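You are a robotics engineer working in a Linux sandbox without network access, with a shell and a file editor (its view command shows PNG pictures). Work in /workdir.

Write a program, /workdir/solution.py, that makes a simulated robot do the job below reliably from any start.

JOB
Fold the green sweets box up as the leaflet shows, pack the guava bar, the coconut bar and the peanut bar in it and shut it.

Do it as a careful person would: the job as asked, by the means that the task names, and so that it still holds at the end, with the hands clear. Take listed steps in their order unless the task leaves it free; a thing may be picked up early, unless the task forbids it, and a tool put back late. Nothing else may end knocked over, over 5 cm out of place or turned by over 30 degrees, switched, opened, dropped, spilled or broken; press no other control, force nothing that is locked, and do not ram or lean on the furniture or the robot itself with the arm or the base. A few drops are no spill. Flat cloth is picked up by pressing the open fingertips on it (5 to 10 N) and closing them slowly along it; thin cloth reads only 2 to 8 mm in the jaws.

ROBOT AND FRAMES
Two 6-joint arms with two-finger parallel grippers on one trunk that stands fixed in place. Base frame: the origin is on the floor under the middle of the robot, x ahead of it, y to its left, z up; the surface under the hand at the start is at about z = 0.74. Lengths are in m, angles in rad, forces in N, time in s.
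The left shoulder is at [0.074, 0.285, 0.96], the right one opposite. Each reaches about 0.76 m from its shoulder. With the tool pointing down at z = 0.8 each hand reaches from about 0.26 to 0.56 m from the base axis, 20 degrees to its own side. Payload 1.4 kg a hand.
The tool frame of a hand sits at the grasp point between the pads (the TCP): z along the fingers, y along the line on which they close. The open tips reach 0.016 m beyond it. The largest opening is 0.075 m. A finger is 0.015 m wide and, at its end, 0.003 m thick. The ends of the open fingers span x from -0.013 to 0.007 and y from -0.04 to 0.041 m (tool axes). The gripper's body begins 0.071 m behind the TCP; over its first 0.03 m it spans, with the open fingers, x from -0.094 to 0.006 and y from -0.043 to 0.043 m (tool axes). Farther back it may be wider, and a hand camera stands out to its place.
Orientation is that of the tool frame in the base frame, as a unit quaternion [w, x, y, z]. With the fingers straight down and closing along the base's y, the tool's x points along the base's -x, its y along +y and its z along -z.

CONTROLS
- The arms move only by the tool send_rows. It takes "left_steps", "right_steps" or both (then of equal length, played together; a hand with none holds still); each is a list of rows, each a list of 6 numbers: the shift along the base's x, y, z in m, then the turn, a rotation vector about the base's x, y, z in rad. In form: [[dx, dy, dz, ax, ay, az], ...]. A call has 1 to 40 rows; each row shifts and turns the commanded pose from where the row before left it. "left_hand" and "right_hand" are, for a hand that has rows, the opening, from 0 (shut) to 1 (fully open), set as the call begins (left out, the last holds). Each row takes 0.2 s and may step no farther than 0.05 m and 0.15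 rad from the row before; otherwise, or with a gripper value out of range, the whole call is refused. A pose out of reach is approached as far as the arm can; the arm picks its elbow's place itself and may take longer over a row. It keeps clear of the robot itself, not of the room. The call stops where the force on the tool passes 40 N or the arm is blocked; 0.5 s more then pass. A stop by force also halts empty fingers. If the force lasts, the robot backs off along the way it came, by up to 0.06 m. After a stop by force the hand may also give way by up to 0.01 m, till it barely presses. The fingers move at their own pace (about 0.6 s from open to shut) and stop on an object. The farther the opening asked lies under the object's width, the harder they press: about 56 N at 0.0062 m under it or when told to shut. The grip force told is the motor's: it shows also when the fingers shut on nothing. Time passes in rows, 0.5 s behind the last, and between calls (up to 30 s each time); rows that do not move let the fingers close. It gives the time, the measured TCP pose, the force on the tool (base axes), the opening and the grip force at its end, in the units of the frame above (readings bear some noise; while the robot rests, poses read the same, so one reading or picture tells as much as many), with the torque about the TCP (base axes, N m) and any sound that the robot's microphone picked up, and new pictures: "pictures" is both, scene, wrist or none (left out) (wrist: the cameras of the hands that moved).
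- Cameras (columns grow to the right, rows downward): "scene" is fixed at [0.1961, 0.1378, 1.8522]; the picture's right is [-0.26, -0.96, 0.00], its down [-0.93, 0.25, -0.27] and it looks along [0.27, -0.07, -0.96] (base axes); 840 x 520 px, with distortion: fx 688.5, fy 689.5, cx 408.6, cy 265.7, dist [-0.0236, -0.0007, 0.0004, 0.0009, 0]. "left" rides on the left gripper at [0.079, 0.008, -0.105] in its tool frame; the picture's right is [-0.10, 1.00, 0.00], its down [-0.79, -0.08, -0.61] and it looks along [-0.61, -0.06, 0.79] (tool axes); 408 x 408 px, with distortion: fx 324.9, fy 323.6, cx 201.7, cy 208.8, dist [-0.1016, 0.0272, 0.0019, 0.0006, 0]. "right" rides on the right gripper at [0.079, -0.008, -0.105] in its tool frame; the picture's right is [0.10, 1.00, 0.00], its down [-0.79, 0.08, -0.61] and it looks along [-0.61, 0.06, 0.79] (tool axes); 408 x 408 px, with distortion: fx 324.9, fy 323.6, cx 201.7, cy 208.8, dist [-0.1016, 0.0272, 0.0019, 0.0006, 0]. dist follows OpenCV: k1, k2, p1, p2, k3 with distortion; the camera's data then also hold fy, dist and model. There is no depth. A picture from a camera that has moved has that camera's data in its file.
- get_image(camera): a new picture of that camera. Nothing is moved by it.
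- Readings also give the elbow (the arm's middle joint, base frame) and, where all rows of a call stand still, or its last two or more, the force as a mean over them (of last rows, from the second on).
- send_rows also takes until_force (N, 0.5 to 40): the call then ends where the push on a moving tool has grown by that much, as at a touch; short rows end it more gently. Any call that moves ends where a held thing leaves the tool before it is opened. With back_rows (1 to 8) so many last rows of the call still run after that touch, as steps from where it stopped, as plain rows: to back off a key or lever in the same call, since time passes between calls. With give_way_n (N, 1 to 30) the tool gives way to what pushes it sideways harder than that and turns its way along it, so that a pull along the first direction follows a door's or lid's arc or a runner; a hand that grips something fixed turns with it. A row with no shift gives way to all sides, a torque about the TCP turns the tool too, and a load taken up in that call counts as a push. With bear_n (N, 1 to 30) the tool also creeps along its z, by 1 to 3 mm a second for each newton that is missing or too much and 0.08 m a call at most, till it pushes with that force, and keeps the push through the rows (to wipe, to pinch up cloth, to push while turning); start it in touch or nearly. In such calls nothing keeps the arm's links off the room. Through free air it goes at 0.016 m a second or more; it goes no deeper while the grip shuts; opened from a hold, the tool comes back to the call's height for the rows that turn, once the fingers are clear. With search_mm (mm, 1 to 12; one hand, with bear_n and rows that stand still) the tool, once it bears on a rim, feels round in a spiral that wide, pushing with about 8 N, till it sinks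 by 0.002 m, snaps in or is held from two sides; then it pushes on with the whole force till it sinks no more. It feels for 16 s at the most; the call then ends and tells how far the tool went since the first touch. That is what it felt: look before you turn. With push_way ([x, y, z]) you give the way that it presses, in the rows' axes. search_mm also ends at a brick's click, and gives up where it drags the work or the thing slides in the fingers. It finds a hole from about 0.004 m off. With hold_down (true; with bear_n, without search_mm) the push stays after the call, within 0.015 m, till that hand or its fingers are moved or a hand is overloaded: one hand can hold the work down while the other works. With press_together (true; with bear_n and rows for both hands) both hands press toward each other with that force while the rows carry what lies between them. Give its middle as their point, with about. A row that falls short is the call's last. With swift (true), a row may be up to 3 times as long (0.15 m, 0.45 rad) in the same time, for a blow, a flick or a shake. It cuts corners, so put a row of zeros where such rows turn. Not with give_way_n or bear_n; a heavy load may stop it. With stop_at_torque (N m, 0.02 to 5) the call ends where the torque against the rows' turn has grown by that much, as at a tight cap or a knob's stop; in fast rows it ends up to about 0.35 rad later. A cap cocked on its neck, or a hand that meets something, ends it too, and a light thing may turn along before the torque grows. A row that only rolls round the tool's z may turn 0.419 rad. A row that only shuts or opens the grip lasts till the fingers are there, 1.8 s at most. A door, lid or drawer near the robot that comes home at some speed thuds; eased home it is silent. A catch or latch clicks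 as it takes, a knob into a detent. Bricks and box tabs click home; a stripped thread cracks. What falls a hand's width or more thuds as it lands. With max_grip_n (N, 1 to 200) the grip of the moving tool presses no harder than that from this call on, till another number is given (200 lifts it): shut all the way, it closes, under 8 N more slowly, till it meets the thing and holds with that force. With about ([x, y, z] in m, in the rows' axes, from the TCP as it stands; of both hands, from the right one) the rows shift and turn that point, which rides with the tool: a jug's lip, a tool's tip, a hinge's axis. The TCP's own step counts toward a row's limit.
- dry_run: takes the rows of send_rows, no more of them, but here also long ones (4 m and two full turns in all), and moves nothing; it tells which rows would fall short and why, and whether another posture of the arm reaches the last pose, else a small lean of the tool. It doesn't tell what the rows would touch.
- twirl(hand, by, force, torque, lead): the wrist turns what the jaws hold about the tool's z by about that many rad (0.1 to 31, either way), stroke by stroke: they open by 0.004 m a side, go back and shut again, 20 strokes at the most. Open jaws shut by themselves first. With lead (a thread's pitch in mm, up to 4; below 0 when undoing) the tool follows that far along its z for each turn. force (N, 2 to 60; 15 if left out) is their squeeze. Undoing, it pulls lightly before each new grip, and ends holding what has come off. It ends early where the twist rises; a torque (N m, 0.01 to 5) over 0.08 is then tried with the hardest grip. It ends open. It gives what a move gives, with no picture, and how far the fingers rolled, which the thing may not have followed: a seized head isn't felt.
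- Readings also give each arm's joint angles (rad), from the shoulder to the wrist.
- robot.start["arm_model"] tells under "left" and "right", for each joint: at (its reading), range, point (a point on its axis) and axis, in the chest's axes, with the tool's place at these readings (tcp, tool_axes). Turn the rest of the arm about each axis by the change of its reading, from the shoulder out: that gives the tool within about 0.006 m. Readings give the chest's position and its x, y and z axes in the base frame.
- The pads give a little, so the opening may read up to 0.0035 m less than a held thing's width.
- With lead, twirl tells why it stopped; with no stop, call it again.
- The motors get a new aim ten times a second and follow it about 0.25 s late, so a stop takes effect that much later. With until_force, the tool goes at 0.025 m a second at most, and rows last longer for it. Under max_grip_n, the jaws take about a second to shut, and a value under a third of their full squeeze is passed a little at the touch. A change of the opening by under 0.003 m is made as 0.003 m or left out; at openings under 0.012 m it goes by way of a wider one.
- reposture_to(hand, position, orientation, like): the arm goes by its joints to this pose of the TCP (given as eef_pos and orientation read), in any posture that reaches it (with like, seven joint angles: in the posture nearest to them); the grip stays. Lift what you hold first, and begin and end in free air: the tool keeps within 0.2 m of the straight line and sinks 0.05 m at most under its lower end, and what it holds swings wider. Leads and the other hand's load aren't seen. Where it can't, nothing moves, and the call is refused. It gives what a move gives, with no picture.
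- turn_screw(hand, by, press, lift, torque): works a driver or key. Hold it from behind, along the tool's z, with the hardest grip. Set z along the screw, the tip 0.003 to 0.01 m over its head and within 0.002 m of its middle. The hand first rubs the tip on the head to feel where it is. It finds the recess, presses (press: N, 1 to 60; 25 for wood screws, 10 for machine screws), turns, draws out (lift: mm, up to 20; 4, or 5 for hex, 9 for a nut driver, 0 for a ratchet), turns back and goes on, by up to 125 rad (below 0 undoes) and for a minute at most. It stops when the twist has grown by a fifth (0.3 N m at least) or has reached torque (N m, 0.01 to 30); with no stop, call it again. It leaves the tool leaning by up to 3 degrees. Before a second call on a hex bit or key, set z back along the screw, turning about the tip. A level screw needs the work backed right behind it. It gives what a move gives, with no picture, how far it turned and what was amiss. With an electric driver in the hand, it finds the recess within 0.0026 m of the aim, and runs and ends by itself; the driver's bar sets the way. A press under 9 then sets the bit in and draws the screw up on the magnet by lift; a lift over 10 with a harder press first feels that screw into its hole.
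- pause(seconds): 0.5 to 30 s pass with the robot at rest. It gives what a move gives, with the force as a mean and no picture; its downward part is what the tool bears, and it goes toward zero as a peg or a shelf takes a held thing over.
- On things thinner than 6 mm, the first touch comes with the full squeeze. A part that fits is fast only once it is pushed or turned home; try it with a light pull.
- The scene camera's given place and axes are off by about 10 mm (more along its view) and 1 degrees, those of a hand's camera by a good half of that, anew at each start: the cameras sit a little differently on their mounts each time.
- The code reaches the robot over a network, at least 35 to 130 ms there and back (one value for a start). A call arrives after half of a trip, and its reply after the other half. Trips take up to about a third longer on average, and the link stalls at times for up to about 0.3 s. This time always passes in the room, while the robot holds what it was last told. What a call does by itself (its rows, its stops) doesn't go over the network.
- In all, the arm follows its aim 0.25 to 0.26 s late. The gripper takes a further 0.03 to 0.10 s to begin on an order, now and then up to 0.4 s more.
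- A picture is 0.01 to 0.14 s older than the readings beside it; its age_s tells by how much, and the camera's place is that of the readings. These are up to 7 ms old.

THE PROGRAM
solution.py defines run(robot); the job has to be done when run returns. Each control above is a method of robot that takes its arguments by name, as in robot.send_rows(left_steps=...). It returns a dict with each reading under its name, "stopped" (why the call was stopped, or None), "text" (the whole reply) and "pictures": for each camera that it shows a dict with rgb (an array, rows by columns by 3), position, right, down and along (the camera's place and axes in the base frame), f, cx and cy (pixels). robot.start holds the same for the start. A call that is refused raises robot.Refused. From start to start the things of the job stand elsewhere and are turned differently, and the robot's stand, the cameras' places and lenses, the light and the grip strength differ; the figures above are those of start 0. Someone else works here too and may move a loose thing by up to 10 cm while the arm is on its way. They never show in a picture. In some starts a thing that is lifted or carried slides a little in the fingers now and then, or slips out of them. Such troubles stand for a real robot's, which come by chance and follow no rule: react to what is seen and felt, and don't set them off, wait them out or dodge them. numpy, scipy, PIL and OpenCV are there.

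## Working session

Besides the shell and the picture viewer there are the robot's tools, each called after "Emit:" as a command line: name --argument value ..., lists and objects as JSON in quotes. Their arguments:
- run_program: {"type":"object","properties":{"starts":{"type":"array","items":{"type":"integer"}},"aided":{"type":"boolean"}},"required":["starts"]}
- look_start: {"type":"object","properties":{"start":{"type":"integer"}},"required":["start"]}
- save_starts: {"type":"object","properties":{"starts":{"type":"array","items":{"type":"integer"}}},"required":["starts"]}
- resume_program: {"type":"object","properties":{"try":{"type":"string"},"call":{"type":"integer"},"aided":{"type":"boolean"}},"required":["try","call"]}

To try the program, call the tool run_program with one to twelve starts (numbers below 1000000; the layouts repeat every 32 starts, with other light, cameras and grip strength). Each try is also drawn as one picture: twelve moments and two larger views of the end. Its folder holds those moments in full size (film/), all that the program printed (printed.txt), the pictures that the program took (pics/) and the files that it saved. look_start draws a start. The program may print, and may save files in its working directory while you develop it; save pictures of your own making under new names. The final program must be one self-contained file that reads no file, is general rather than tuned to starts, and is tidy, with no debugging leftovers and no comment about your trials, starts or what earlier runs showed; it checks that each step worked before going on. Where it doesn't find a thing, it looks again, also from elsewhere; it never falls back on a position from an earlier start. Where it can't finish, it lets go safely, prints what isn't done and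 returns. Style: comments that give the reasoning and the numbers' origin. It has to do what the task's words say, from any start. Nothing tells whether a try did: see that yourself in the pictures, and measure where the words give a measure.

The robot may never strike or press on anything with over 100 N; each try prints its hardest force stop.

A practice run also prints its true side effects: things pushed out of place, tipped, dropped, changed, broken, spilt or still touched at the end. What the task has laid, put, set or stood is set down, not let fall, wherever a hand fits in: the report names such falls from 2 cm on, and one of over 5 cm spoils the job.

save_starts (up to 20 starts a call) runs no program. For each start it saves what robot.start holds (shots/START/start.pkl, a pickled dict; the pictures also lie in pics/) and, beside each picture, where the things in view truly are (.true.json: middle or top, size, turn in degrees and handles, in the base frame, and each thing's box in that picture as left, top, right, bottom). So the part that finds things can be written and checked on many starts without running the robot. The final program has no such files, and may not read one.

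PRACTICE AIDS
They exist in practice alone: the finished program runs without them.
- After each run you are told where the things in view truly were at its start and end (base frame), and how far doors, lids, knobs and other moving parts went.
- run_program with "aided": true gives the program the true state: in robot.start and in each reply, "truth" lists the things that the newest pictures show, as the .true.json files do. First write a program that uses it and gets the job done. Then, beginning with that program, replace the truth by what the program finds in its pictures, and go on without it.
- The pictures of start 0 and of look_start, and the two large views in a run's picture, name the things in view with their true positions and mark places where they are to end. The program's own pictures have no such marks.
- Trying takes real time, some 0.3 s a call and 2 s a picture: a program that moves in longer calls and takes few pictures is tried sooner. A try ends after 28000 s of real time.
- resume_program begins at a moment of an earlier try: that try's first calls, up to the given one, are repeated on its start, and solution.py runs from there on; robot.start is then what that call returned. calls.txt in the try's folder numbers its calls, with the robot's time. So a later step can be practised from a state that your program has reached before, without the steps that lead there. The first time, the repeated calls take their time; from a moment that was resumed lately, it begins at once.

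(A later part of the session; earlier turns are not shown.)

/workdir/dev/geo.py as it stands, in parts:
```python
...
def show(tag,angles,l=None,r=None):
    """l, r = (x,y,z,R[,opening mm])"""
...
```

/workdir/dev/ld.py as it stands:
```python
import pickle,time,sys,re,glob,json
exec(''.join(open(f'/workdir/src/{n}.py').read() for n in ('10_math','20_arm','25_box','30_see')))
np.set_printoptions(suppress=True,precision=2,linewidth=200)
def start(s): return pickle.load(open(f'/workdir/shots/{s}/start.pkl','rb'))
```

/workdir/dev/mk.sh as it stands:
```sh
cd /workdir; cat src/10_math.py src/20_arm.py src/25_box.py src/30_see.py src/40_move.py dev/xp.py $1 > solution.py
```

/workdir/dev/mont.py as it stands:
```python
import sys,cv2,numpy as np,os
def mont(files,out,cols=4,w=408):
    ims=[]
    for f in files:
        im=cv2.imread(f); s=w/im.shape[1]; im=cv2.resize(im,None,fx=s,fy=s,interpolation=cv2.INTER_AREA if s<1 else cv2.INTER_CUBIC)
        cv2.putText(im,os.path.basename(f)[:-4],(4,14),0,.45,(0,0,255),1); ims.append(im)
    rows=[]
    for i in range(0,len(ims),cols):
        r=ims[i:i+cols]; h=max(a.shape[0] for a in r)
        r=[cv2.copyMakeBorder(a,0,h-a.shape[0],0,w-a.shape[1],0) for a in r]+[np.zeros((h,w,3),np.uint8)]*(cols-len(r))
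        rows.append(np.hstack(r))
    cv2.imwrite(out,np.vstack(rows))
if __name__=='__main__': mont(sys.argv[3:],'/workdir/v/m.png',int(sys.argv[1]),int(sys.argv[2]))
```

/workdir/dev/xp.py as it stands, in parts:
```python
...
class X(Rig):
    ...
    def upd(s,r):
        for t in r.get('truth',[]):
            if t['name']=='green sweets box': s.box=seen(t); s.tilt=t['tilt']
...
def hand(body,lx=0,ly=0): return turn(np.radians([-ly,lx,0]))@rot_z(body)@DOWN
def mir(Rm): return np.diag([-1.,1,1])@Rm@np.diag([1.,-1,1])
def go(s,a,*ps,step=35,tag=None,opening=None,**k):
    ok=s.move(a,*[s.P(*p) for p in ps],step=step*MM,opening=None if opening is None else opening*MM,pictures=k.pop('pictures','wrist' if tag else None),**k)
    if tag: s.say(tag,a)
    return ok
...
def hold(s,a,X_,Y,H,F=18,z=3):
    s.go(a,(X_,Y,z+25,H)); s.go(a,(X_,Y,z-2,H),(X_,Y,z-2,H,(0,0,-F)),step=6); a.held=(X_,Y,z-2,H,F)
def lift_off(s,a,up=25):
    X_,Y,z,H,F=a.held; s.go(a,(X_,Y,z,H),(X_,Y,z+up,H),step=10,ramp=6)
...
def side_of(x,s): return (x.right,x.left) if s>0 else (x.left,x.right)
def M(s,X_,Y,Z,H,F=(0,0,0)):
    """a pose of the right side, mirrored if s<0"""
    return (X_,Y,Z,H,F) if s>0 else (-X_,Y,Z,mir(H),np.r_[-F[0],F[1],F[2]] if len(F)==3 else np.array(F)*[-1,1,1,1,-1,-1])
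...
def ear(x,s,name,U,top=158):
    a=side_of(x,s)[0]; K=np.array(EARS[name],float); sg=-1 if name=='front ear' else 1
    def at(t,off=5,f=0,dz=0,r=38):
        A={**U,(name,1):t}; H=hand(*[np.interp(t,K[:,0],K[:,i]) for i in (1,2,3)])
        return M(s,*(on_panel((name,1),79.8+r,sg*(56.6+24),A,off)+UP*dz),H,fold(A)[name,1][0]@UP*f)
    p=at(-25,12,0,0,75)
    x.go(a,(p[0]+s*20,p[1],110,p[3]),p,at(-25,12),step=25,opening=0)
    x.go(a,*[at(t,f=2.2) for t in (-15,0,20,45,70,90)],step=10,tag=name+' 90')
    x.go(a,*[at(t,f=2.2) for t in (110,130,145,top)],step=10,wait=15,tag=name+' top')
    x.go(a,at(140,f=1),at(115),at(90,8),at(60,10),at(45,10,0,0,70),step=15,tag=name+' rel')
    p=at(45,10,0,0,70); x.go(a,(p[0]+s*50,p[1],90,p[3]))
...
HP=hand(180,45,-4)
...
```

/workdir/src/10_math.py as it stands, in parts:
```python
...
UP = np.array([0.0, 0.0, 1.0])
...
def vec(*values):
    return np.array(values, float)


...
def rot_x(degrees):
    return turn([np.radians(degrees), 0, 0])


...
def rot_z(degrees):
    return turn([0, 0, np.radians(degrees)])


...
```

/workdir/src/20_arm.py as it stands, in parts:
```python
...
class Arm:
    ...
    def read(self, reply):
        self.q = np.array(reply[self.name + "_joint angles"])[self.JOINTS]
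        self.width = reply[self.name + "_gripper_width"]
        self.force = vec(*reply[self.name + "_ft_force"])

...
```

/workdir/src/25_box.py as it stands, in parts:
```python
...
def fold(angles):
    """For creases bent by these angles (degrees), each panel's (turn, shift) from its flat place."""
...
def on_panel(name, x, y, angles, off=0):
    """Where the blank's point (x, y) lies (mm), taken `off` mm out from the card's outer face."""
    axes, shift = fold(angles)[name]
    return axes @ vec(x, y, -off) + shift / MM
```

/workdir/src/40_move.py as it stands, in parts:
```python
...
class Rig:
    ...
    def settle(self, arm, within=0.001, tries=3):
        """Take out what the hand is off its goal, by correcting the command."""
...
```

```bash
cd /workdir; cat > dev/g4.py <<'EOF'
exec(open('/workdir/dev/geo.py').read())
BOX=[.42,-.02,-90]
U={'front':88,'back':90,'lid':-2,'tuck':19,**{(e,s):90 for e in ('front ear','back ear') for s in (1,-1)}}
for b,lean in ((70,-22),(80,-30),(90,-38)):
    A={**U,'back':b}; p=on_panel(('back ear',-1),-79.8-36,56.6+25,A,-1.5)
    for w in (30,3): show(f'ear b{b} {p.round()}',A,l=(*p,hand(90,0,lean),w))
    show(f' above',A,l=(*(p+vec(0,-25,45)),hand(90,0,lean),30))
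p=on_panel(('back ear',-1),-79.8-36,56.6+25,U,-1.5); HL=(*p,hand(90,0,-38),3)
for o,t,i,lx,ly in ((0,0,0,48,-10),(40,5,14,48,-15),(90,5,8,28,-24),(90,35,10,15,-26),(90,60,14,0,-28)):
    A={**U,('outer',1):o,('top',1):t,('inner',1):i}; p=on_panel(('inner',1),152.9+43,-8,A,3)
    show(f'S{o},{t},{i} {p.round()}',A,l=HL,r=(*p,hand(90,lx,ly)))
for t,i,xo in ((60,20,100),(64,58,98),(80,72,91),(90,90,85)):
    A={**U,('outer',1):90,('top',1):t,('inner',1):i}; p=on_panel(('inner',1),152.9+43,-8,A,0); w=xo-p[0]
    show(f'R{i} {p.round()} w{w:.0f}',A,l=HL,r=(xo-w/2,p[1],p[2],hand(90,0,-28),w))
show('nudge',U,l=(-45,-62,45,hand(30,0,-28)),r=(125,-8,3,mir(hand(30,-30,-12))))
show('nudge',U,l=(-45,-62,45,hand(0,0,-28)),r=(125,-8,3,mir(hand(30,-30,-12))))
EOF
python3 dev/g4.py
```

```text
ear b70 [-80.  31.  37.]: L m1.06j4 
ear b70 [-80.  31.  37.]: L m1.06j4 fin/Lbackear0 tip/Lbackear0
 above: L m0.96j4 
ear b80 [-80.  25.  32.]: L m1.24j5 fin/Lwing7 fin/lid7
ear b80 [-80.  25.  32.]: L m1.24j5 fin/Lbackear0 fin/Lwing7 fin/lid7 tip/Lbackear0
 above: L m1.18j4 
ear b90 [-80.  21.  26.]: L m1.07j3 fin/Lwing4 fin/lid4
ear b90 [-80.  21.  26.]: L m1.07j3 fin/Lbackear0 fin/Lfrontear0 fin/Lwing4 fin/lid4 tip/Lbackear0
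 above: L m1.02j3 
S0,0,0 [196.  -8.  -3.]: L m1.07j3 fin/Lbackear0 fin/Lfrontear0 fin/Lwing4 fin/lid4 tip/Lbackear0 R m0.68j5 fin/Rinner1 fin/table4 tip/Rinner-1 | 254 ('body', 'tip')
S40,5,14 [162.  -8.  81.]: L m1.07j3 fin/Lbackear0 fin/Lfrontear0 fin/Lwing4 fin/lid4 tip/Lbackear0 R m0.69j5 fin/Rinner2 tip/Rinner0 | 198 ('body', 'tip')
S90,5,8 [ 77.  -8. 114.]: L m1.07j3 fin/Lbackear0 fin/Lfrontear0 fin/Lwing4 fin/lid4 tip/Lbackear0 R m0.94j3 fin/Rinner9 tip/Rinner-1 | 92 ('j5', 'body')
S90,35,10 [ 52.  -8. 104.]: L m1.07j3 fin/Lbackear0 fin/Lfrontear0 fin/Lwing4 fin/lid4 tip/Lbackear0 R m1.05j3 body/tuck5 fin/tuck2 tip/Rinner-1 | 44 ('j5', 'body')
S90,60,14 [37. -8. 84.]: L m1.07j3 fin/Lbackear0 fin/Lfrontear0 fin/Lwing4 fin/lid4 tip/Lbackear0 R m1.11j4 tip/Rinner-1 | -4 ('j5', 'j5')
R20 [35. -8. 77.] w65: L m1.07j3 fin/Lbackear0 fin/Lfrontear0 fin/Lwing4 fin/lid4 tip/Lbackear0 R m1.11j3 tip/Rinner-1 | 16 ('j5', 'j5')
R58 [40. -8. 46.] w58: L m1.07j3 fin/Lbackear0 fin/Lfrontear0 fin/Lwing4 fin/lid4 tip/Lbackear0 R m1.06j3 tip/Rinner-1 | 3 ('j5', 'j5')
R72 [55. -8. 28.] w36: L m1.07j3 fin/Lbackear0 fin/Lfrontear0 fin/Lwing4 fin/lid4 tip/Lbackear0 R m1.03j3 fin/Rfrontear10 fin/Rinner7 fin/Router6 fin/Rtop6 tip/Rinner-1 | 5 ('j5', 'j5')
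R90 [75. -8. 22.] w10: L m1.07j3 fin/Lbackear0 fin/Lfrontear0 fin/Lwing4 fin/lid4 tip/Lbackear0 R m1.01j3 fin/Rbackear5 fin/Rfrontear3 fin/Rinner0 fin/Router0 fin/Rtop0 tip/Rfrontear3 tip/Rinner0 tip/Router0 | 13 ('j5', 'j5')
nudge: L m1.15j5 fin/front4 tip/front-1 R m0.93j3 body/Rwing3 tip/Router-1 | 64 ('j5', 'j4')
nudge: L m1.13j5 fin/front5 tip/front0 R m0.93j3 body/Rwing3 tip/Router-1 | 65 ('j5', 'j4')
```

```bash
cd /workdir; cat > dev/g4.py <<'EOF'
exec(open('/workdir/dev/geo.py').read())
BOX=[.42,-.02,-90]
U={'front':88,'back':90,'lid':-2,'tuck':19,**{(e,s):90 for e in ('front ear','back ear') for s in (1,-1)}}
for e,lean in ((90,-42),(75,-42),(60,-42),(60,-48),(45,-48)):
  A={**U,('back ear',-1):e}; p=on_panel(('back ear',-1),-79.8-38,56.6+27,A,-1.5); HL=(*p,rot_z(e-90)@hand(90,0,lean),3)
  for t,i,xo,lx in ((60,20,100,8),(80,72,91,5)):
    A={**A,('outer',1):90,('top',1):t,('inner',1):i}; p=on_panel(('inner',1),152.9+43,-8,A,0); w=xo-p[0]
    show(f'e{e} {lean} R{i} {p.round()} w{w:.0f}',A,l=HL,r=(xo-w/2,p[1],p[2],hand(90,lx,-30),w))
EOF
python3 dev/g4.py
```

```text
e90 -42 R20 [35. -8. 77.] w65: L m0.99j3 fin/Lbackear2 fin/Lfrontear0 tip/Lbackear0 R m0.97j3 tip/Rinner1 | 45 ('j5', 'j5')
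e90 -42 R72 [55. -8. 28.] w36: L m0.99j3 fin/Lbackear2 fin/Lfrontear0 tip/Lbackear0 R m0.94j3 fin/Rinner6 fin/Router8 fin/Rtop9 tip/Rinner-1 | 26 ('j5', 'j5')
e75 -42 R20 [35. -8. 77.] w65: L m0.88j3 fin/Lbackear2 fin/Lfrontear4 fin/Lwing8 tip/Lbackear0 R m0.97j3 tip/Rinner1 | 77 ('j5', 'j5')
e75 -42 R72 [55. -8. 28.] w36: L m0.88j3 fin/Lbackear2 fin/Lfrontear4 fin/Lwing8 tip/Lbackear0 R m0.94j3 fin/Rinner6 fin/Router8 fin/Rtop9 tip/Rinner-1 | 63 ('j5', 'j5')
e60 -42 R20 [35. -8. 77.] w65: L m0.85j3 body/Lwing8 fin/Lbackear2 fin/Lwing2 tip/Lbackear0 R m0.97j3 tip/Rinner1 | 109 ('body', 'body')
e60 -42 R72 [55. -8. 28.] w36: L m0.85j3 body/Lwing8 fin/Lbackear2 fin/Lwing2 tip/Lbackear0 R m0.94j3 fin/Rinner6 fin/Router8 fin/Rtop9 tip/Rinner-1 | 98 ('j5', 'j5')
e60 -48 R20 [35. -8. 77.] w65: L m0.74j3 fin/Lbackear4 tip/Lbackear0 R m0.97j3 tip/Rinner1 | 113 ('body', 'body')
e60 -48 R72 [55. -8. 28.] w36: L m0.74j3 fin/Lbackear4 tip/Lbackear0 R m0.94j3 fin/Rinner6 fin/Router8 fin/Rtop9 tip/Rinner-1 | 109 ('body', 'body')
e45 -48 R20 [35. -8. 77.] w65: L m0.78j3 fin/Lbackear4 fin/Lwing5 tip/Lbackear0 R m0.97j3 tip/Rinner1 | 130 ('body', 'body')
e45 -48 R72 [55. -8. 28.] w36: L m0.78j3 fin/Lbackear4 fin/Lwing5 tip/Lbackear0 R m0.94j3 fin/Rinner6 fin/Router8 fin/Rtop9 tip/Rinner-1 | 126 ('body', 'body')
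```

```bash
cd /workdir; sed -i 's/at(t,f=2.2) for t in (110,130,145,top)/at(t,f=1.5) for t in (110,130,145,top)/; s/at(t,f=2.2) for t in (-15/at(t,f=1.5) for t in (-15/' dev/xp.py
cat >> dev/xp.py <<'EOF'
def ear_pose(s,b=90,e=72,lean=-45,up=0,F=0):
    A={'back':b,('back ear',-1):e}; H=rot_x(b-90)@rot_z(e-90)@hand(90,0,lean)
    p=on_panel(('back ear',-1),-79.8-38,56.6+27,A,-1.5)-H[:,2]*up
    return M(-s,*p,H,(0,0,-F))
def roll(x,s):
    a=side_of(x,s)[0]
    def rl(t,i,xo,lx,f=3,r=43):
        A={('outer',1):90,('top',1):t,('inner',1):i}; p=on_panel(('inner',1),152.9+r,-8,A,0); w=max(xo-p[0],12)
        return M(s,xo-w/2,p[1],p[2],hand(90,lx,-28),fold(A)['inner',1][0]@UP*f*[0,0,1]),w
    p,w=rl(60,20,100,5); x.go(a,p,opening=w,step=9,wait=1,tag=f'open w{w:.0f}')
    for t,i,xo in ((62,40,100),(64,58,98),(66,72,95),(70,82,91)):
        p,w=rl(t,i,xo,3); x.go(a,p,opening=w,step=8,tag=f'roll{t+i} w{w:.0f}')
    H=hand(90,0,-28)
    x.go(a,M(s,80,-8,24,H),opening=0,wait=4,tag='squeeze',pictures='both'); print(a.width)
    x.go(a,M(s,80,-8,24,H,(0,0,-15)),wait=2,tag='down'); print(a.width)
    x.go(a,M(s,80,-8,24,H),wait=1); x.go(a,M(s,80,-8,24,H),opening=45,wait=3,tag='let')
    x.go(a,M(s,80,-42,90,H),step=12,tag='out')
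def side_raise(x,s,holder):
    a,o=side_of(x,s); Y=-8
    def at(O,t,i,lx,ly,d=20,f=1.2,dz=0):
        A={('outer',1):O,('top',1):t,('inner',1):i}; g=np.radians(max(0,106-lx-O-t-i))
        return M(s,*(on_panel(('inner',1),214.6-d*np.cos(g),Y,A,2+d*np.sin(g))+UP*dz),hand(90,lx,ly),fold(A)['inner',1][0]@UP*f)
    x.go(a,M(s,255,Y,60,hand(90,45,-10)),M(s,235,Y,8,hand(90,48,-10)),opening=0)
    x.go(o,holder(0,0),holder(1,0),step=10,tag='lifted')
    x.go(a,M(s,200,Y,4,hand(90,48,-10)),step=7,tag='under')
    x.go(o,holder(0,0),holder(0,12),step=8,tag='down'); x.upd(x.reply)
    x.go(a,at(12,4,4,48,-10),at(25,8,8,48,-12),step=8)
    x.go(a,at(40,10,8,48,-15),at(60,10,8,42,-20),at(80,10,8,35,-25),at(90,10,8,28,-30),step=14,tag='up')
    x.go(a,at(90,35,10,18,-33,f=3),at(90,60,16,5,-30,f=3),step=10,tag='over')
EOF
cat > dev/e15.py <<'EOF'
RESUME=('033_start15',94)
def exp(x):
    L,R=x.left,x.right
    x.box=vec(.42,-.02,-90)
    x.go(L,M(-1,40,-59.5,42,HP),step=8); x.go(L,M(-1,40,-59.5,42,HP),opening=40,wait=2); x.go(L,M(-1,90,-59,92,HP),M(-1,150,-59,130,HP),tag='off'); x.upd(x.reply)
    x.hold(R,*M(-1,-125,-8,3,hand(30,-30,-15))[:2],mir(hand(30,-30,-15)),F=18)
    U={'front':86,'back':72}
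    ear(x,-1,'front ear',U); ear(x,-1,'back ear',U)
    H=hand(30,0,-28)
    x.go(L,(-100,-100,110,H),(-45,-95,50,H)); x.go(L,(-45,-52,42,H),step=8,tag='nudge'); x.go(L,(-45,-90,50,H),(-100,-100,110,H),tag='nudged'); x.upd(x.reply)
    x.go(L,ear_pose(-1,72,up=70),opening=45); x.go(L,ear_pose(-1,72),step=12); x.settle(L)
    x.go(L,ear_pose(-1,72),opening=0,max_grip_n=20,wait=5,tag='pinch')
    x.go(L,ear_pose(-1,90),ear_pose(-1,90,F=12),step=5,tag='pressed')
    x.go(L,ear_pose(-1,90,F=12),opening=0,max_grip_n=200,wait=2)
    x.lift_off(R,50)
    def holder(up,F):
        p=ear_pose(-1,90,F=F); return (p[0],p[1],p[2]+26*up,rot_x(-10*up)@p[3],p[4])
    side_raise(x,1,holder); roll(x,1)
EOF
sh dev/mk.sh dev/e15.py; sed -n 92,96p runs/033_start15/calls.txt | cut -c1-200
```

```text
92 205.0 s send_rows
93 206.4 s send_rows
94 207.8 s send_rows
95 209.6 s send_rows
96 210.8 s send_rows
```

Emit:
resume_program --try "033_start15" --call 94 --aided true

```text
start 15: the program ran to its end; ended at 307 s after 42 calls; force stops 0; side effects: db box left back ear is still touched; picture: runs/035_start15/film.png
truly, at the start (base frame, m): green sweets box middle [0.458, -0.019, 0.741], turned -160.0 degrees; guava bar middle [0.429, 0.255, 0.748], turned -56.0 degrees; green sweets box inside top [0.459, -0.022, 0.743], turned -160.0 degrees; coconut bar middle [0.465, -0.351, 0.748], turned -177.0 degrees; peanut bar middle [0.536, 0.236, 0.748], turned -78.0 degrees; green sweets box right inner wall middle [0.285, -0.083, 0.741], turned to -0.0 degrees (shut 90.0, open 0.0); green sweets box right wall top middle [0.317, -0.071, 0.741], turned to -0.0 degrees (shut 90.0, open 0.0); green sweets box right outer wall middle [0.35, -0.059, 0.741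], turned to -0.0 degrees (shut 90.0, open 0.0); green sweets box right back ear middle [0.39, -0.136, 0.741], turned to 0.0 degrees (shut 90.0, open 0.0); green sweets box right lid wing middle [0.429, -0.216, 0.741], turned to 0.0 degrees (shut 90.0, open 0.0); green sweets box right front ear middle [0.329, 0.026, 0.741], turned to -0.0 degrees (shut 90.0, open 0.0); green sweets box back wall middle [0.489, -0.101, 0.741], turned to -0.0 degrees (shut 90.0, open 0.0); green sweets box lid middle [0.519, -0.182, 0.741], turned to -0.0 degrees (shut 90.0, open 0.0); green sweets box front wall middle [0.427, 0.064, 0.741], turned to 0.0 degrees (shut 90.0, open 0.0); green sweets box tuck flap middle [0.547, -0.26, 0.741], turned to -0.0 degrees (shut 90.0, open 0.0); green sweets box left back ear middle [0.586, -0.063, 0.741], turned to 0.0 degrees (shut 90.0, open 0.0)
truly, at the end (base frame, m): green sweets box middle [0.419, -0.009, 0.741], turned -91.0 degrees; guava bar middle [0.429, 0.255, 0.748], turned -56.0 degrees; green sweets box inside top [0.423, -0.009, 0.743], turned -91.0 degrees; coconut bar middle [0.465, -0.351, 0.748], turned -177.0 degrees; peanut bar middle [0.536, 0.236, 0.748], turned -78.0 degrees; green sweets box left back ear middle [0.453, 0.076, 0.772], turned to 75.6 degrees (shut 90.0, open 0.0); green sweets box left front ear middle [0.389, 0.071, 0.772], turned to 92.2 degrees (shut 90.0, open 0.0); green sweets box left outer wall middle [0.421, 0.106, 0.742], turned to 0.6 degrees (shut 90.0, open 0.0); green sweets box right inner wall middle [0.417, -0.107, 0.816], turned to 41.4 degrees (shut 90.0, open 0.0); green sweets box left wall top middle [0.422, 0.141, 0.742], turned to 1.0 degrees (shut 90.0, open 0.0); green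 sweets box right front ear middle [0.386, -0.089, 0.772], turned to 88.8 degrees (shut 90.0, open 0.0); green sweets box right wall top middle [0.416, -0.132, 0.794], turned to 50.1 degrees (shut 90.0, open 0.0); green sweets box right outer wall middle [0.417, -0.112, 0.766], turned to 50.4 degrees (shut 90.0, open 0.0); green sweets box left lid wing middle [0.48, 0.085, 0.86], turned to 0.2 degrees (shut 90.0, open 0.0); green sweets box left inner wall middle [0.423, 0.175, 0.743], turned to 0.0 degrees (shut 90.0, open 0.0); green sweets box back wall middle [0.476, -0.01, 0.773], turned to 89.7 degrees (shut 90.0, open 0.0)
truly, parts that move: green sweets box right inner wall turns from 90 (shut) to 0 (open) degrees: -0 at the start, -0 to 76.7 on the way, 41.4 at the end; green sweets box right wall top turns from 90 (shut) to 0 (open) degrees: -0 at the start, -0 to 91.7 on the way, 50.1 at the end; green sweets box right outer wall turns from 90 (shut) to 0 (open) degrees: -0 at the start, -0.1 to 90.4 on the way, 50.4 at the end; green sweets box right back ear turns from 90 (shut) to 0 (open) degrees: 0 at the start, 0 to 90.1 on the way, 89.4 at the end; green sweets box right lid wing turns from 90 (shut) to 0 (open) degrees: 0 at the start, 0 to 0.5 on the way, 0.5 at the end; green sweets box right front ear turns from 90 (shut) to 0 (open) degrees: -0 at the start, -0 to 102.9 on the way, 88.8 at the end; green sweets box back wall turns from 90 (shut) to 0 (open) degrees: -0 at the start, -0 to 89.7 on the way, 89.7 at the end; green sweets box lid turns from 90 (shut) to 0 (open) degrees: -0 at the start, -1.9 to -0 on the way, -1.9 at the end
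97 off -150,-58,132 g -150,-59,130 F 1,-1,-1 B69 F86 L-2 LBE-8 LFE-14 BOX -2 1 -0 y1 t0
101 front ear 90 -88,-27,26 g -86,-20,28 F -3,-2,1 F92 LBE-8 LFE83 RBE88 RFE96 
102 front ear top -49,-46,22 g -47,-38,27 F 1,2,1 B69 F78 LBE-8 LFE163 RBE88 RFE96 
103 front ear rel -139,-19,27 g -137,-17,28 F 1,1,-1 F78 LBE-8 LFE92 RBE88 RFE96 
106 back ear 90 -88,31,36 g -86,28,36 F -1,3,-3 LBE83 LFE92 RBE88 RFE96 BOX 0 0 3 y0 t2
107 back ear top -47,52,34 g -47,45,31 F -3,-2,-0 B69 L-2 LBE159 LFE92 RBE88 RFE96 
108 back ear rel -137,24,36 g -137,25,37 F 1,2,-0 LBE90 LFE92 RBE88 RFE96 
111 nudge -45,-59,40 g -45,-52,42 F -2,-3,1 B69 F92 LBE90 LFE92 RBE88 RFE96 
112 nudged -100,-102,111 g -100,-100,110 F 3,1,-1 B69 F90 LFE92 RBE88 RFE96 
116 pinch -92,31,37 g -92,31,38 F -1,-2,1 LBE72 LFE92 RBE88 RFE96 
117 pressed -93,15,25 g -92,20,28 F 2,4,5 LBE71 LFE92 RBE88 RFE96 
121 lifted -94,19,51 g -92,20,54 F -1,-1,-2 B72 F89 LBE68 LFE92 BOX 1 -3 10 y3 t6
122 under 203,-9,3 g 200,-8,4 F 3,1,-2 B73 F89 LBE72 LFE92 RO2 BOX -13 -1 9 y1 t5
123 down -101,20,23 g -92,20,28 F -2,-3,14 B89 F89 LBE76 LFE92 RO2 BOX -12 5 1 y-1 t0
125 up 72,-8,112 g 72,-8,112 F 1,1,-0 LBE76 LFE93 RFE96 RI6 RO90 RT8 BOX -3 1 -0 y-1 t0
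126 over 39,-8,79 g 38,-8,81 F 2,0,2 F89 L-2 LBE76 LFE93 RBE90 RFE96 RI13 RO90 RT66 BOX -3 1 -0 y-1 t0
127 open w65 67,-11,73 g 68,-8,77 F -2,2,1 F89 LBE76 LFE93 RBE89 RFE96 RI10 RO79 RT84 BOX -3 1 -0 y-1 t0
128 roll102 w65 68,-12,61 g 68,-8,60 F 3,-3,6 F89 LBE76 LFE93 RBE88 RFE96 RI24 RO76 RT84 BOX -3 1 -0 y-1 t0
129 roll122 w58 67,-11,49 g 69,-8,46 F -1,-0,5 F90 LBE76 LFE92 RBE89 RFE103 RI60 RO82 RT61 BOX -2 1 -0 y-1 t0
130 roll138 w48 67,-10,36 g 71,-8,36 F -2,1,2 F91 LBE76 LFE92 RBE89 RFE93 RI59 RO86 RT76 BOX -2 1 -0 y0 t0
131 roll152 w36 71,-10,28 g 73,-8,30 F -1,-0,3 F90 LBE76 LFE92 RBE89 RFE91 RI60 RO88 RT88 BOX -1 2 -0 y0 t0
132 squeeze 73,-10,29 g 80,-8,24 F 5,-4,4 F90 LBE76 LFE92 RFE90 RI71 RO89 RT92 BOX -1 2 1 y0 t0
0.0196
133 down 75,-12,27 g 80,-8,24 F 4,-2,19 F90 LBE76 LFE92 RFE90 RI74 RO89 RT90 BOX -1 2 -0 y0 t0
0.0191
135 let 74,-8,27 g 80,-8,24 F -0,-1,2 F90 LBE76 LFE92 RFE89 RI66 RO88 RT85 BOX -1 2 -0 y0 t0
136 out 81,-42,91 g 80,-42,90 F -1,2,-1 B90 LBE76 LFE92 RFE89 RI41 RO50 RT50 BOX -1 2 -0 y0 t0
```

```bash
cd /workdir; python3 - <<'EOF'
import pickle
log=pickle.load(open('runs/035_start15/log.pkl','rb'))
for i in range(130,136): r=log[i]; print(i+1,r['t'],r['right_gripper_width'],r['right_grip_force'])
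print(log[131]['text'][:1500])
EOF
python3 dev/mont.py 3 520 $(ls runs/035_start15/pics/*right.png | tail -n 7| head -5) $(ls runs/035_start15/pics/*left.png | tail -n 3| head -1)
```

```text
131 297.8 0.0361 0.2
132 299.4 0.0196 51.7
133 301.3 0.0191 52.3
134 302.9 0.0187 52.3
135 304.7 0.0448 0.0
136 306.7 0.0448 0.1
t: 299.4
left_eef_pos: [0.4269, 0.0816, 0.7747]
left_orientation: [0.382, 0.143, 0.912, -0.032]
left_ft_force: [-0.8, 3.7, 12.3]
left_mean force: [-1.08, 2.19, 11.9]
left_moment: [-0.55, -0.47, 0.08]
left_gripper_width: 0.0022
left_grip_force: 52.1
left_joint angles: [0.62, 0.538, 0.0, 2.253, -0.398, 1.838, 0.202]
left_elbow: [0.1861, 0.21, 1.1869]
right_eef_pos: [0.4003, -0.0896, 0.7758]
right_orientation: [0.203, 0.004, 0.979, 0.016]
right_ft_force: [-3.6, -5.1, 3.6]
right_mean force: [-3.79, -4.48, 4.12]
right_moment: [1.01, 0.14, 0.03]
right_gripper_width: 0.0196
right_grip_force: 51.7
right_joint angles: [0.578, 0.564, 0.0, 1.976, 0.239, 1.765, 0.55]
right_elbow: [0.1951, -0.2121, 1.1829]
left joints allow a turn about the tool's z of: [2.269, -1.92]
right joints allow a turn about the tool's z of: [1.571, -2.618]
chest position: [-0.0, -0.0002, 0.96]
chest axes: [[1.0, 0.0, 0.0003], [0.0, 1.0, 0.0001], [-0.0003, -0.0001, 1.0]]
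```

View /workdir/v/m.png

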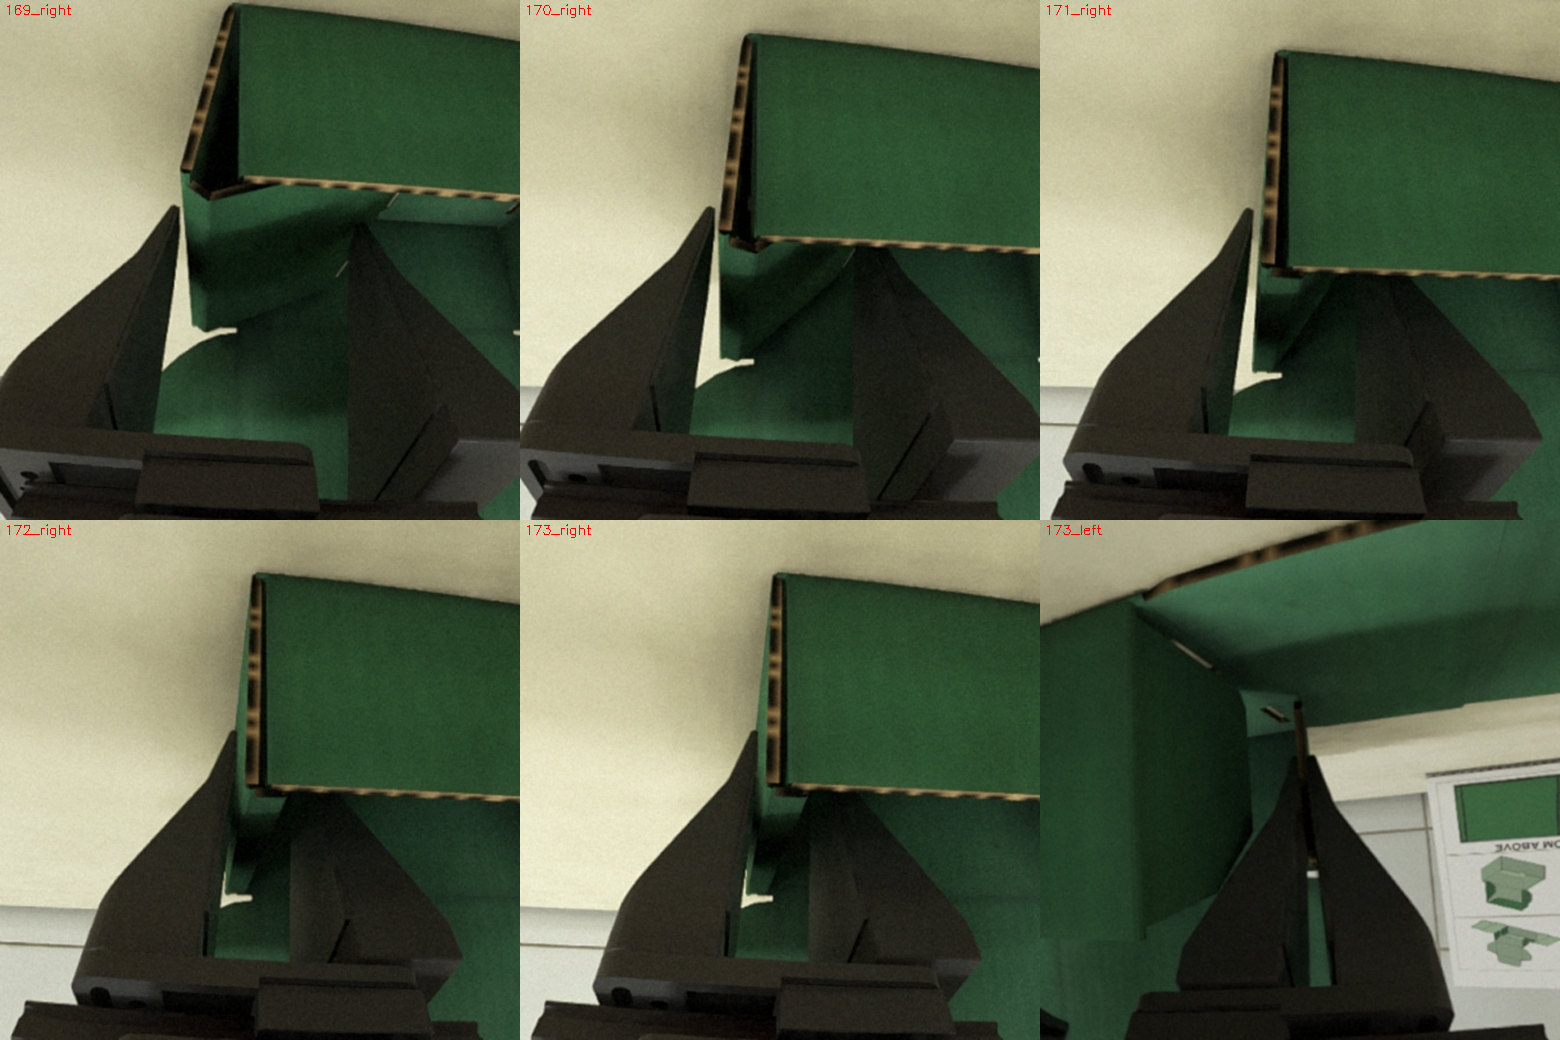

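```bash
cd /workdir; cat > dev/e16.py <<'EOF'
RESUME=('035_start15',131)
def exp(x):
    L,R=x.left,x.right; a=R; s=1
    H=hand(90,0,-28)
    x.go(a,(71,-3,20,H),(71,-3,10,H),opening=36,step=6,tag='low')
    x.go(a,(78,-3,10,H),opening=0,wait=4,tag='squeeze'); print(a.width)
    if a.width>.012:
        x.go(a,(80,-3,10,H,(0,0,6)),wait=2,tag='up'); print(a.width)
        x.go(a,(80,-3,10,H),opening=a.width*1000+4,wait=2); x.go(a,(80,-3,10,H),opening=0,wait=3,tag='again'); print(a.width)
    x.go(a,(80,-3,10,H),opening=22,wait=3,tag='let')
    x.go(a,(80,-3,10,H),opening=45,wait=3,tag='let')
EOF
sh dev/mk.sh dev/e16.py
```

```text
(no output)
```

Emit:
resume_program --try "035_start15" --call 131 --aided true

```text
start 15: the program ran to its end; ended at 304 s after 4 calls; force stops 0; side effects: db box left back ear is still touched; picture: runs/036_start15/film.png
truly, at the start (base frame, m): green sweets box middle [0.458, -0.019, 0.741], turned -160.0 degrees; guava bar middle [0.429, 0.255, 0.748], turned -56.0 degrees; green sweets box inside top [0.459, -0.022, 0.743], turned -160.0 degrees; coconut bar middle [0.465, -0.351, 0.748], turned -177.0 degrees; peanut bar middle [0.536, 0.236, 0.748], turned -78.0 degrees; green sweets box right inner wall middle [0.285, -0.083, 0.741], turned to -0.0 degrees (shut 90.0, open 0.0); green sweets box right wall top middle [0.317, -0.071, 0.741], turned to -0.0 degrees (shut 90.0, open 0.0); green sweets box right outer wall middle [0.35, -0.059, 0.741], turned to -0.0 degrees (shut 90.0, open 0.0); green sweets box right back ear middle [0.39, -0.136, 0.741], turned to 0.0 degrees (shut 90.0, open 0.0); green sweets box right lid wing middle [0.429, -0.216, 0.741], turned to 0.0 degrees (shut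 90.0, open 0.0); green sweets box right front ear middle [0.329, 0.026, 0.741], turned to -0.0 degrees (shut 90.0, open 0.0); green sweets box back wall middle [0.489, -0.101, 0.741], turned to -0.0 degrees (shut 90.0, open 0.0); green sweets box lid middle [0.519, -0.182, 0.741], turned to -0.0 degrees (shut 90.0, open 0.0); green sweets box front wall middle [0.427, 0.064, 0.741], turned to 0.0 degrees (shut 90.0, open 0.0); green sweets box tuck flap middle [0.547, -0.26, 0.741], turned to -0.0 degrees (shut 90.0, open 0.0); green sweets box left back ear middle [0.586, -0.063, 0.741], turned to 0.0 degrees (shut 90.0, open 0.0)
truly, at the end (base frame, m): green sweets box middle [0.419, -0.008, 0.741], turned -91.0 degrees; guava bar middle [0.429, 0.255, 0.748], turned -56.0 degrees; green sweets box inside top [0.423, -0.008, 0.743], turned -91.0 degrees; coconut bar middle [0.465, -0.351, 0.748], turned -177.0 degrees; peanut bar middle [0.536, 0.236, 0.748], turned -78.0 degrees; green sweets box right outer wall middle [0.417, -0.092, 0.773], turned to 89.7 degrees (shut 90.0, open 0.0); green sweets box right inner wall middle [0.417, -0.085, 0.775], turned to 102.4 degrees (shut 90.0, open 0.0); green sweets box right front ear middle [0.386, -0.088, 0.772], turned to 89.5 degrees (shut 90.0, open 0.0); green sweets box left back ear middle [0.453, 0.077, 0.772], turned to 75.8 degrees (shut 90.0, open 0.0); green sweets box right wall top middle [0.417, -0.089, 0.805], turned to 76.7 degrees (shut 90.0, open 0.0); green sweets box left front ear middle [0.389, 0.071, 0.772], turned to 92.1 degrees (shut 90.0, open 0.0); green sweets box left outer wall middle [0.421, 0.107, 0.742], turned to 0.5 degrees (shut 90.0, open 0.0); green sweets box left wall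 top middle [0.422, 0.141, 0.742], turned to 1.0 degrees (shut 90.0, open 0.0); green sweets box front wall middle [0.362, -0.007, 0.773], turned to 89.5 degrees (shut 90.0, open 0.0); green sweets box left lid wing middle [0.48, 0.086, 0.86], turned to 0.2 degrees (shut 90.0, open 0.0); green sweets box left inner wall middle [0.423, 0.176, 0.743], turned to 0.0 degrees (shut 90.0, open 0.0)
truly, parts that move: green sweets box right inner wall turns from 90 (shut) to 0 (open) degrees: -0 at the start, -0 to 109.4 on the way, 102.4 at the end; green sweets box right wall top turns from 90 (shut) to 0 (open) degrees: -0 at the start, -0 to 97.8 on the way, 76.7 at the end; green sweets box right outer wall turns from 90 (shut) to 0 (open) degrees: -0 at the start, -0.1 to 90.4 on the way, 89.7 at the end; green sweets box right back ear turns from 90 (shut) to 0 (open) degrees: 0 at the start, 0 to 90.1 on the way, 89.5 at the end; green sweets box right lid wing turns from 90 (shut) to 0 (open) degrees: 0 at the start, 0 to 0.5 on the way, 0.5 at the end; green sweets box right front ear turns from 90 (shut) to 0 (open) degrees: -0 at the start, -0 to 102.9 on the way, 89.5 at the end; green sweets box back wall turns from 90 (shut) to 0 (open) degrees: -0 at the start, -0 to 89.3 on the way, 89.3 at the end; green sweets box lid turns from 90 (shut) to 0 (open) degrees: -0 at the start, -1.9 to -0 on the way, -1.9 at the end
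132 low 67,-2,14 g 71,-3,10 F 1,-0,1 B89 F90 LBE76 LFE92 RBE89 RFE90 RI56 RO89 RT98 
133 squeeze 79,-2,14 g 78,-3,10 F 1,0,2 F90 LBE76 LFE92 RBE90 RFE90 RI109 RO90 RT71 
0.0084
134 let 80,-2,13 g 80,-3,10 F -1,1,0 F90 LBE76 LFE92 RBE90 RFE90 RI103 RO90 RT76 
135 let 80,-2,13 g 80,-3,10 F -1,1,-0 F90 LBE76 LFE92 RBE90 RFE90 RI102 RO90 RT77
```

```bash
cd /workdir; python3 - <<'EOF'
import pickle
log=pickle.load(open('runs/036_start15/log.pkl','rb'))
for i in range(131,135): r=log[i]; print(i+1,[k for k in r.keys() if not k.startswith(('left_','right_'))],r['text'].split('\n')[-2:])
print([t for t in log[-1]['truth'] if 'right inner' in t['name'] or 'inside' in t['name']])
EOF
python3 dev/mont.py 2 700 $(ls runs/036_start15/pics/*left.png | tail -n 3| head -1) $(ls runs/036_start15/pics/*left.png | tail -n 1)
```

```text
132 ['stopped', 'text', 't', "left joints allow a turn about the tool's z of", "right joints allow a turn about the tool's z of", 'chest position', 'chest axes', 'truth', 'pictures', 'cmd', 'goal', 'push'] ['chest position: [-0.0, -0.0001, 0.96]', 'chest axes: [[1.0, 0.0, 0.0002], [0.0, 1.0, 0.0], [-0.0002, 0.0, 1.0]]']
133 ['stopped', 'text', 't', "left joints allow a turn about the tool's z of", "right joints allow a turn about the tool's z of", 'chest position', 'chest axes', 'truth', 'pictures', 'cmd', 'goal', 'push'] ['chest position: [-0.0, -0.0001, 0.96]', 'chest axes: [[1.0, 0.0, 0.0002], [0.0, 1.0, -0.0001], [-0.0002, 0.0001, 1.0]]']
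134 ['stopped', 'text', 't', "left joints allow a turn about the tool's z of", "right joints allow a turn about the tool's z of", 'chest position', 'chest axes', 'truth', 'pictures', 'cmd', 'goal', 'push'] ['chest position: [-0.0, -0.0001, 0.96]', 'chest axes: [[1.0, 0.0, 0.0002], [0.0, 1.0, 0.0], [-0.0002, 0.0, 1.0]]']
135 ['stopped', 'text', 't', "left joints allow a turn about the tool's z of", "right joints allow a turn about the tool's z of", 'chest position', 'chest axes', 'truth', 'pictures', 'cmd', 'goal', 'push'] ['chest position: [0.0001, -0.0001, 0.96]', 'chest axes: [[1.0, 0.0, 0.0002], [0.0, 1.0, 0.0], [-0.0002, 0.0, 1.0]]']
[{'name': 'green sweets box inside', 'top': [0.423, -0.008, 0.743], 'size': [0.122, 0.086], 'yaw': -91.0}, {'name': 'green sweets box right inner wall', 'centre': [0.417, -0.085, 0.775], 'handles': [[0.417, -0.084, 0.752]], 'moves': 'turns', 'axis': [-1.0, 0.02, 0.0], 'pivot': [0.417, -0.085, 0.806], 'now': 102.4, 'shut_open': [90.0, 0.0]}]
```

View /workdir/v/m.png

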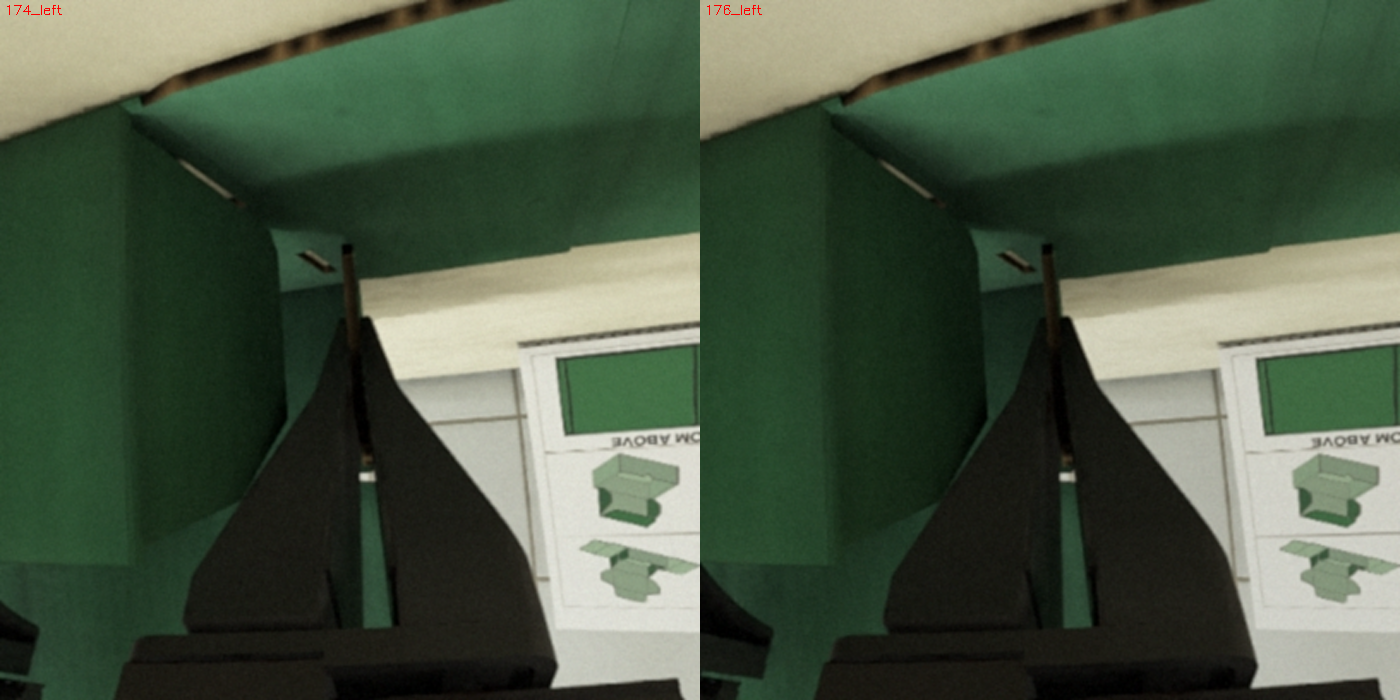

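```bash
cd /workdir; cat > dev/e17.py <<'EOF'
RESUME=('036_start15',135)
def exp(x):
    L,R=x.left,x.right; a=R; s=1
    H=hand(90,0,-28)
    x.go(a,(80,-42,90,H),step=12,tag='out'); x.upd(x.reply)
    H=hand(10,28,-8)
    x.go(a,(68,-12,90,H),opening=0,step=12)
    x.go(a,(68,-12,66,H),step=6,tag='touch')
    for F in (8,16,24,32):
        x.go(a,(68,-12,64,H,(0,0,-F)),wait=2,tag=f'F{F}')
    x.go(a,(68,-12,66,H),(68,-12,90,H),step=12,tag='off')
    print(set(k for r in x.log[-12:] for k in r if not k.startswith(('left','right'))))
EOF
sh dev/mk.sh dev/e17.py
```

```text
(no output)
```

Emit:
resume_program --try "036_start15" --call 135 --aided true

```text
start 15: the program ran to its end; ended at 320 s after 8 calls; force stops 0; side effects: db box left back ear is still touched; picture: runs/037_start15/film.png
truly, at the start (base frame, m): green sweets box middle [0.458, -0.019, 0.741], turned -160.0 degrees; guava bar middle [0.429, 0.255, 0.748], turned -56.0 degrees; green sweets box inside top [0.459, -0.022, 0.743], turned -160.0 degrees; coconut bar middle [0.465, -0.351, 0.748], turned -177.0 degrees; peanut bar middle [0.536, 0.236, 0.748], turned -78.0 degrees; green sweets box right inner wall middle [0.285, -0.083, 0.741], turned to -0.0 degrees (shut 90.0, open 0.0); green sweets box right wall top middle [0.317, -0.071, 0.741], turned to -0.0 degrees (shut 90.0, open 0.0); green sweets box right outer wall middle [0.35, -0.059, 0.741], turned to -0.0 degrees (shut 90.0, open 0.0); green sweets box right back ear middle [0.39, -0.136, 0.741], turned to 0.0 degrees (shut 90.0, open 0.0); green sweets box right lid wing middle [0.429, -0.216, 0.741], turned to 0.0 degrees (shut 90.0, open 0.0); green sweets box right front ear middle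 [0.329, 0.026, 0.741], turned to -0.0 degrees (shut 90.0, open 0.0); green sweets box back wall middle [0.489, -0.101, 0.741], turned to -0.0 degrees (shut 90.0, open 0.0); green sweets box lid middle [0.519, -0.182, 0.741], turned to -0.0 degrees (shut 90.0, open 0.0); green sweets box front wall middle [0.427, 0.064, 0.741], turned to 0.0 degrees (shut 90.0, open 0.0); green sweets box tuck flap middle [0.547, -0.26, 0.741], turned to -0.0 degrees (shut 90.0, open 0.0); green sweets box left back ear middle [0.586, -0.063, 0.741], turned to 0.0 degrees (shut 90.0, open 0.0)
truly, at the end (base frame, m): green sweets box middle [0.419, -0.009, 0.742], turned -91.0 degrees; guava bar middle [0.429, 0.255, 0.748], turned -56.0 degrees; green sweets box inside top [0.423, -0.009, 0.743], turned -91.0 degrees; coconut bar middle [0.465, -0.351, 0.748], turned -177.0 degrees; peanut bar middle [0.536, 0.236, 0.748], turned -78.0 degrees; green sweets box left back ear middle [0.453, 0.077, 0.772], turned to 75.8 degrees (shut 90.0, open 0.0); green sweets box left front ear middle [0.389, 0.071, 0.772], turned to 92.1 degrees (shut 90.0, open 0.0); green sweets box left outer wall middle [0.421, 0.106, 0.742], turned to 0.5 degrees (shut 90.0, open 0.0); green sweets box right wall top middle [0.417, -0.089, 0.804], turned to 93.3 degrees (shut 90.0, open 0.0); green sweets box left wall top middle [0.422, 0.141, 0.742], turned to 1.0 degrees (shut 90.0, open 0.0); green sweets box right inner wall middle [0.417, -0.085, 0.773], turned to 86.1 degrees (shut 90.0, open 0.0); green sweets box right outer wall middle [0.417, -0.092, 0.773], turned to 89.6 degrees (shut 90.0, open 0.0); green sweets box right front ear middle [0.386, -0.088, 0.772], turned to 89.5 degrees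 (shut 90.0, open 0.0); green sweets box right lid wing middle [0.476, -0.105, 0.86], turned to 0.4 degrees (shut 90.0, open 0.0); green sweets box left lid wing middle [0.48, 0.085, 0.86], turned to 0.2 degrees (shut 90.0, open 0.0); green sweets box left inner wall middle [0.423, 0.176, 0.743], turned to 0.0 degrees (shut 90.0, open 0.0)
truly, parts that move: green sweets box right inner wall turns from 90 (shut) to 0 (open) degrees: -0 at the start, -0 to 109.4 on the way, 86.1 at the end; green sweets box right wall top turns from 90 (shut) to 0 (open) degrees: -0 at the start, -0 to 97.8 on the way, 93.3 at the end; green sweets box right outer wall turns from 90 (shut) to 0 (open) degrees: -0 at the start, -0 to 90.4 on the way, 89.6 at the end; green sweets box right back ear turns from 90 (shut) to 0 (open) degrees: 0 at the start, 0 to 89.5 on the way, 89.5 at the end; green sweets box right lid wing turns from 90 (shut) to 0 (open) degrees: 0 at the start, 0 to 0.5 on the way, 0.4 at the end; green sweets box right front ear turns from 90 (shut) to 0 (open) degrees: -0 at the start, -0 to 90.9 on the way, 89.5 at the end; green sweets box back wall turns from 90 (shut) to 0 (open) degrees: -0 at the start, -0 to 89.4 on the way, 89.4 at the end; green sweets box lid turns from 90 (shut) to 0 (open) degrees: -0 at the start, -0 to -0 on the way, -0 at the end
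136 out 82,-43,89 g 80,-42,90 F -0,2,-1 B89 LBE76 LFE92 RFE90 RI102 RO90 RT77 
138 touch 68,-12,67 g 68,-12,66 F 1,1,2 F90 LBE76 LFE92 RFE90 RI98 RO90 RT81  heard: click, click
139 F8 68,-13,65 g 68,-12,64 F -0,-1,11 F90 LBE76 LFE92 RFE90 RI98 RO90 RT81 
140 F16 69,-15,62 g 68,-12,64 F 0,0,18 F90 LBE76 LFE92 RFE90 RI86 RO90 RT94 
141 F24 72,-19,56 g 68,-12,64 F -1,-0,24 F90 LBE76 LFE92 RFE90 RI86 RO90 RT94 
142 F32 74,-18,55 g 68,-12,64 F -1,0,31 F90 LBE76 LFE92 RFE90 RI86 RO90 RT94 
143 off 66,-12,93 g 68,-12,90 F -0,2,-1 LBE76 LFE92 RFE90 RI86 RO90 RT93 
{'cmd', 'heard', 'truth', 'pictures', 'stopped', 'chest position', 't', 'push', 'chest axes', 'text', 'goal'}
```

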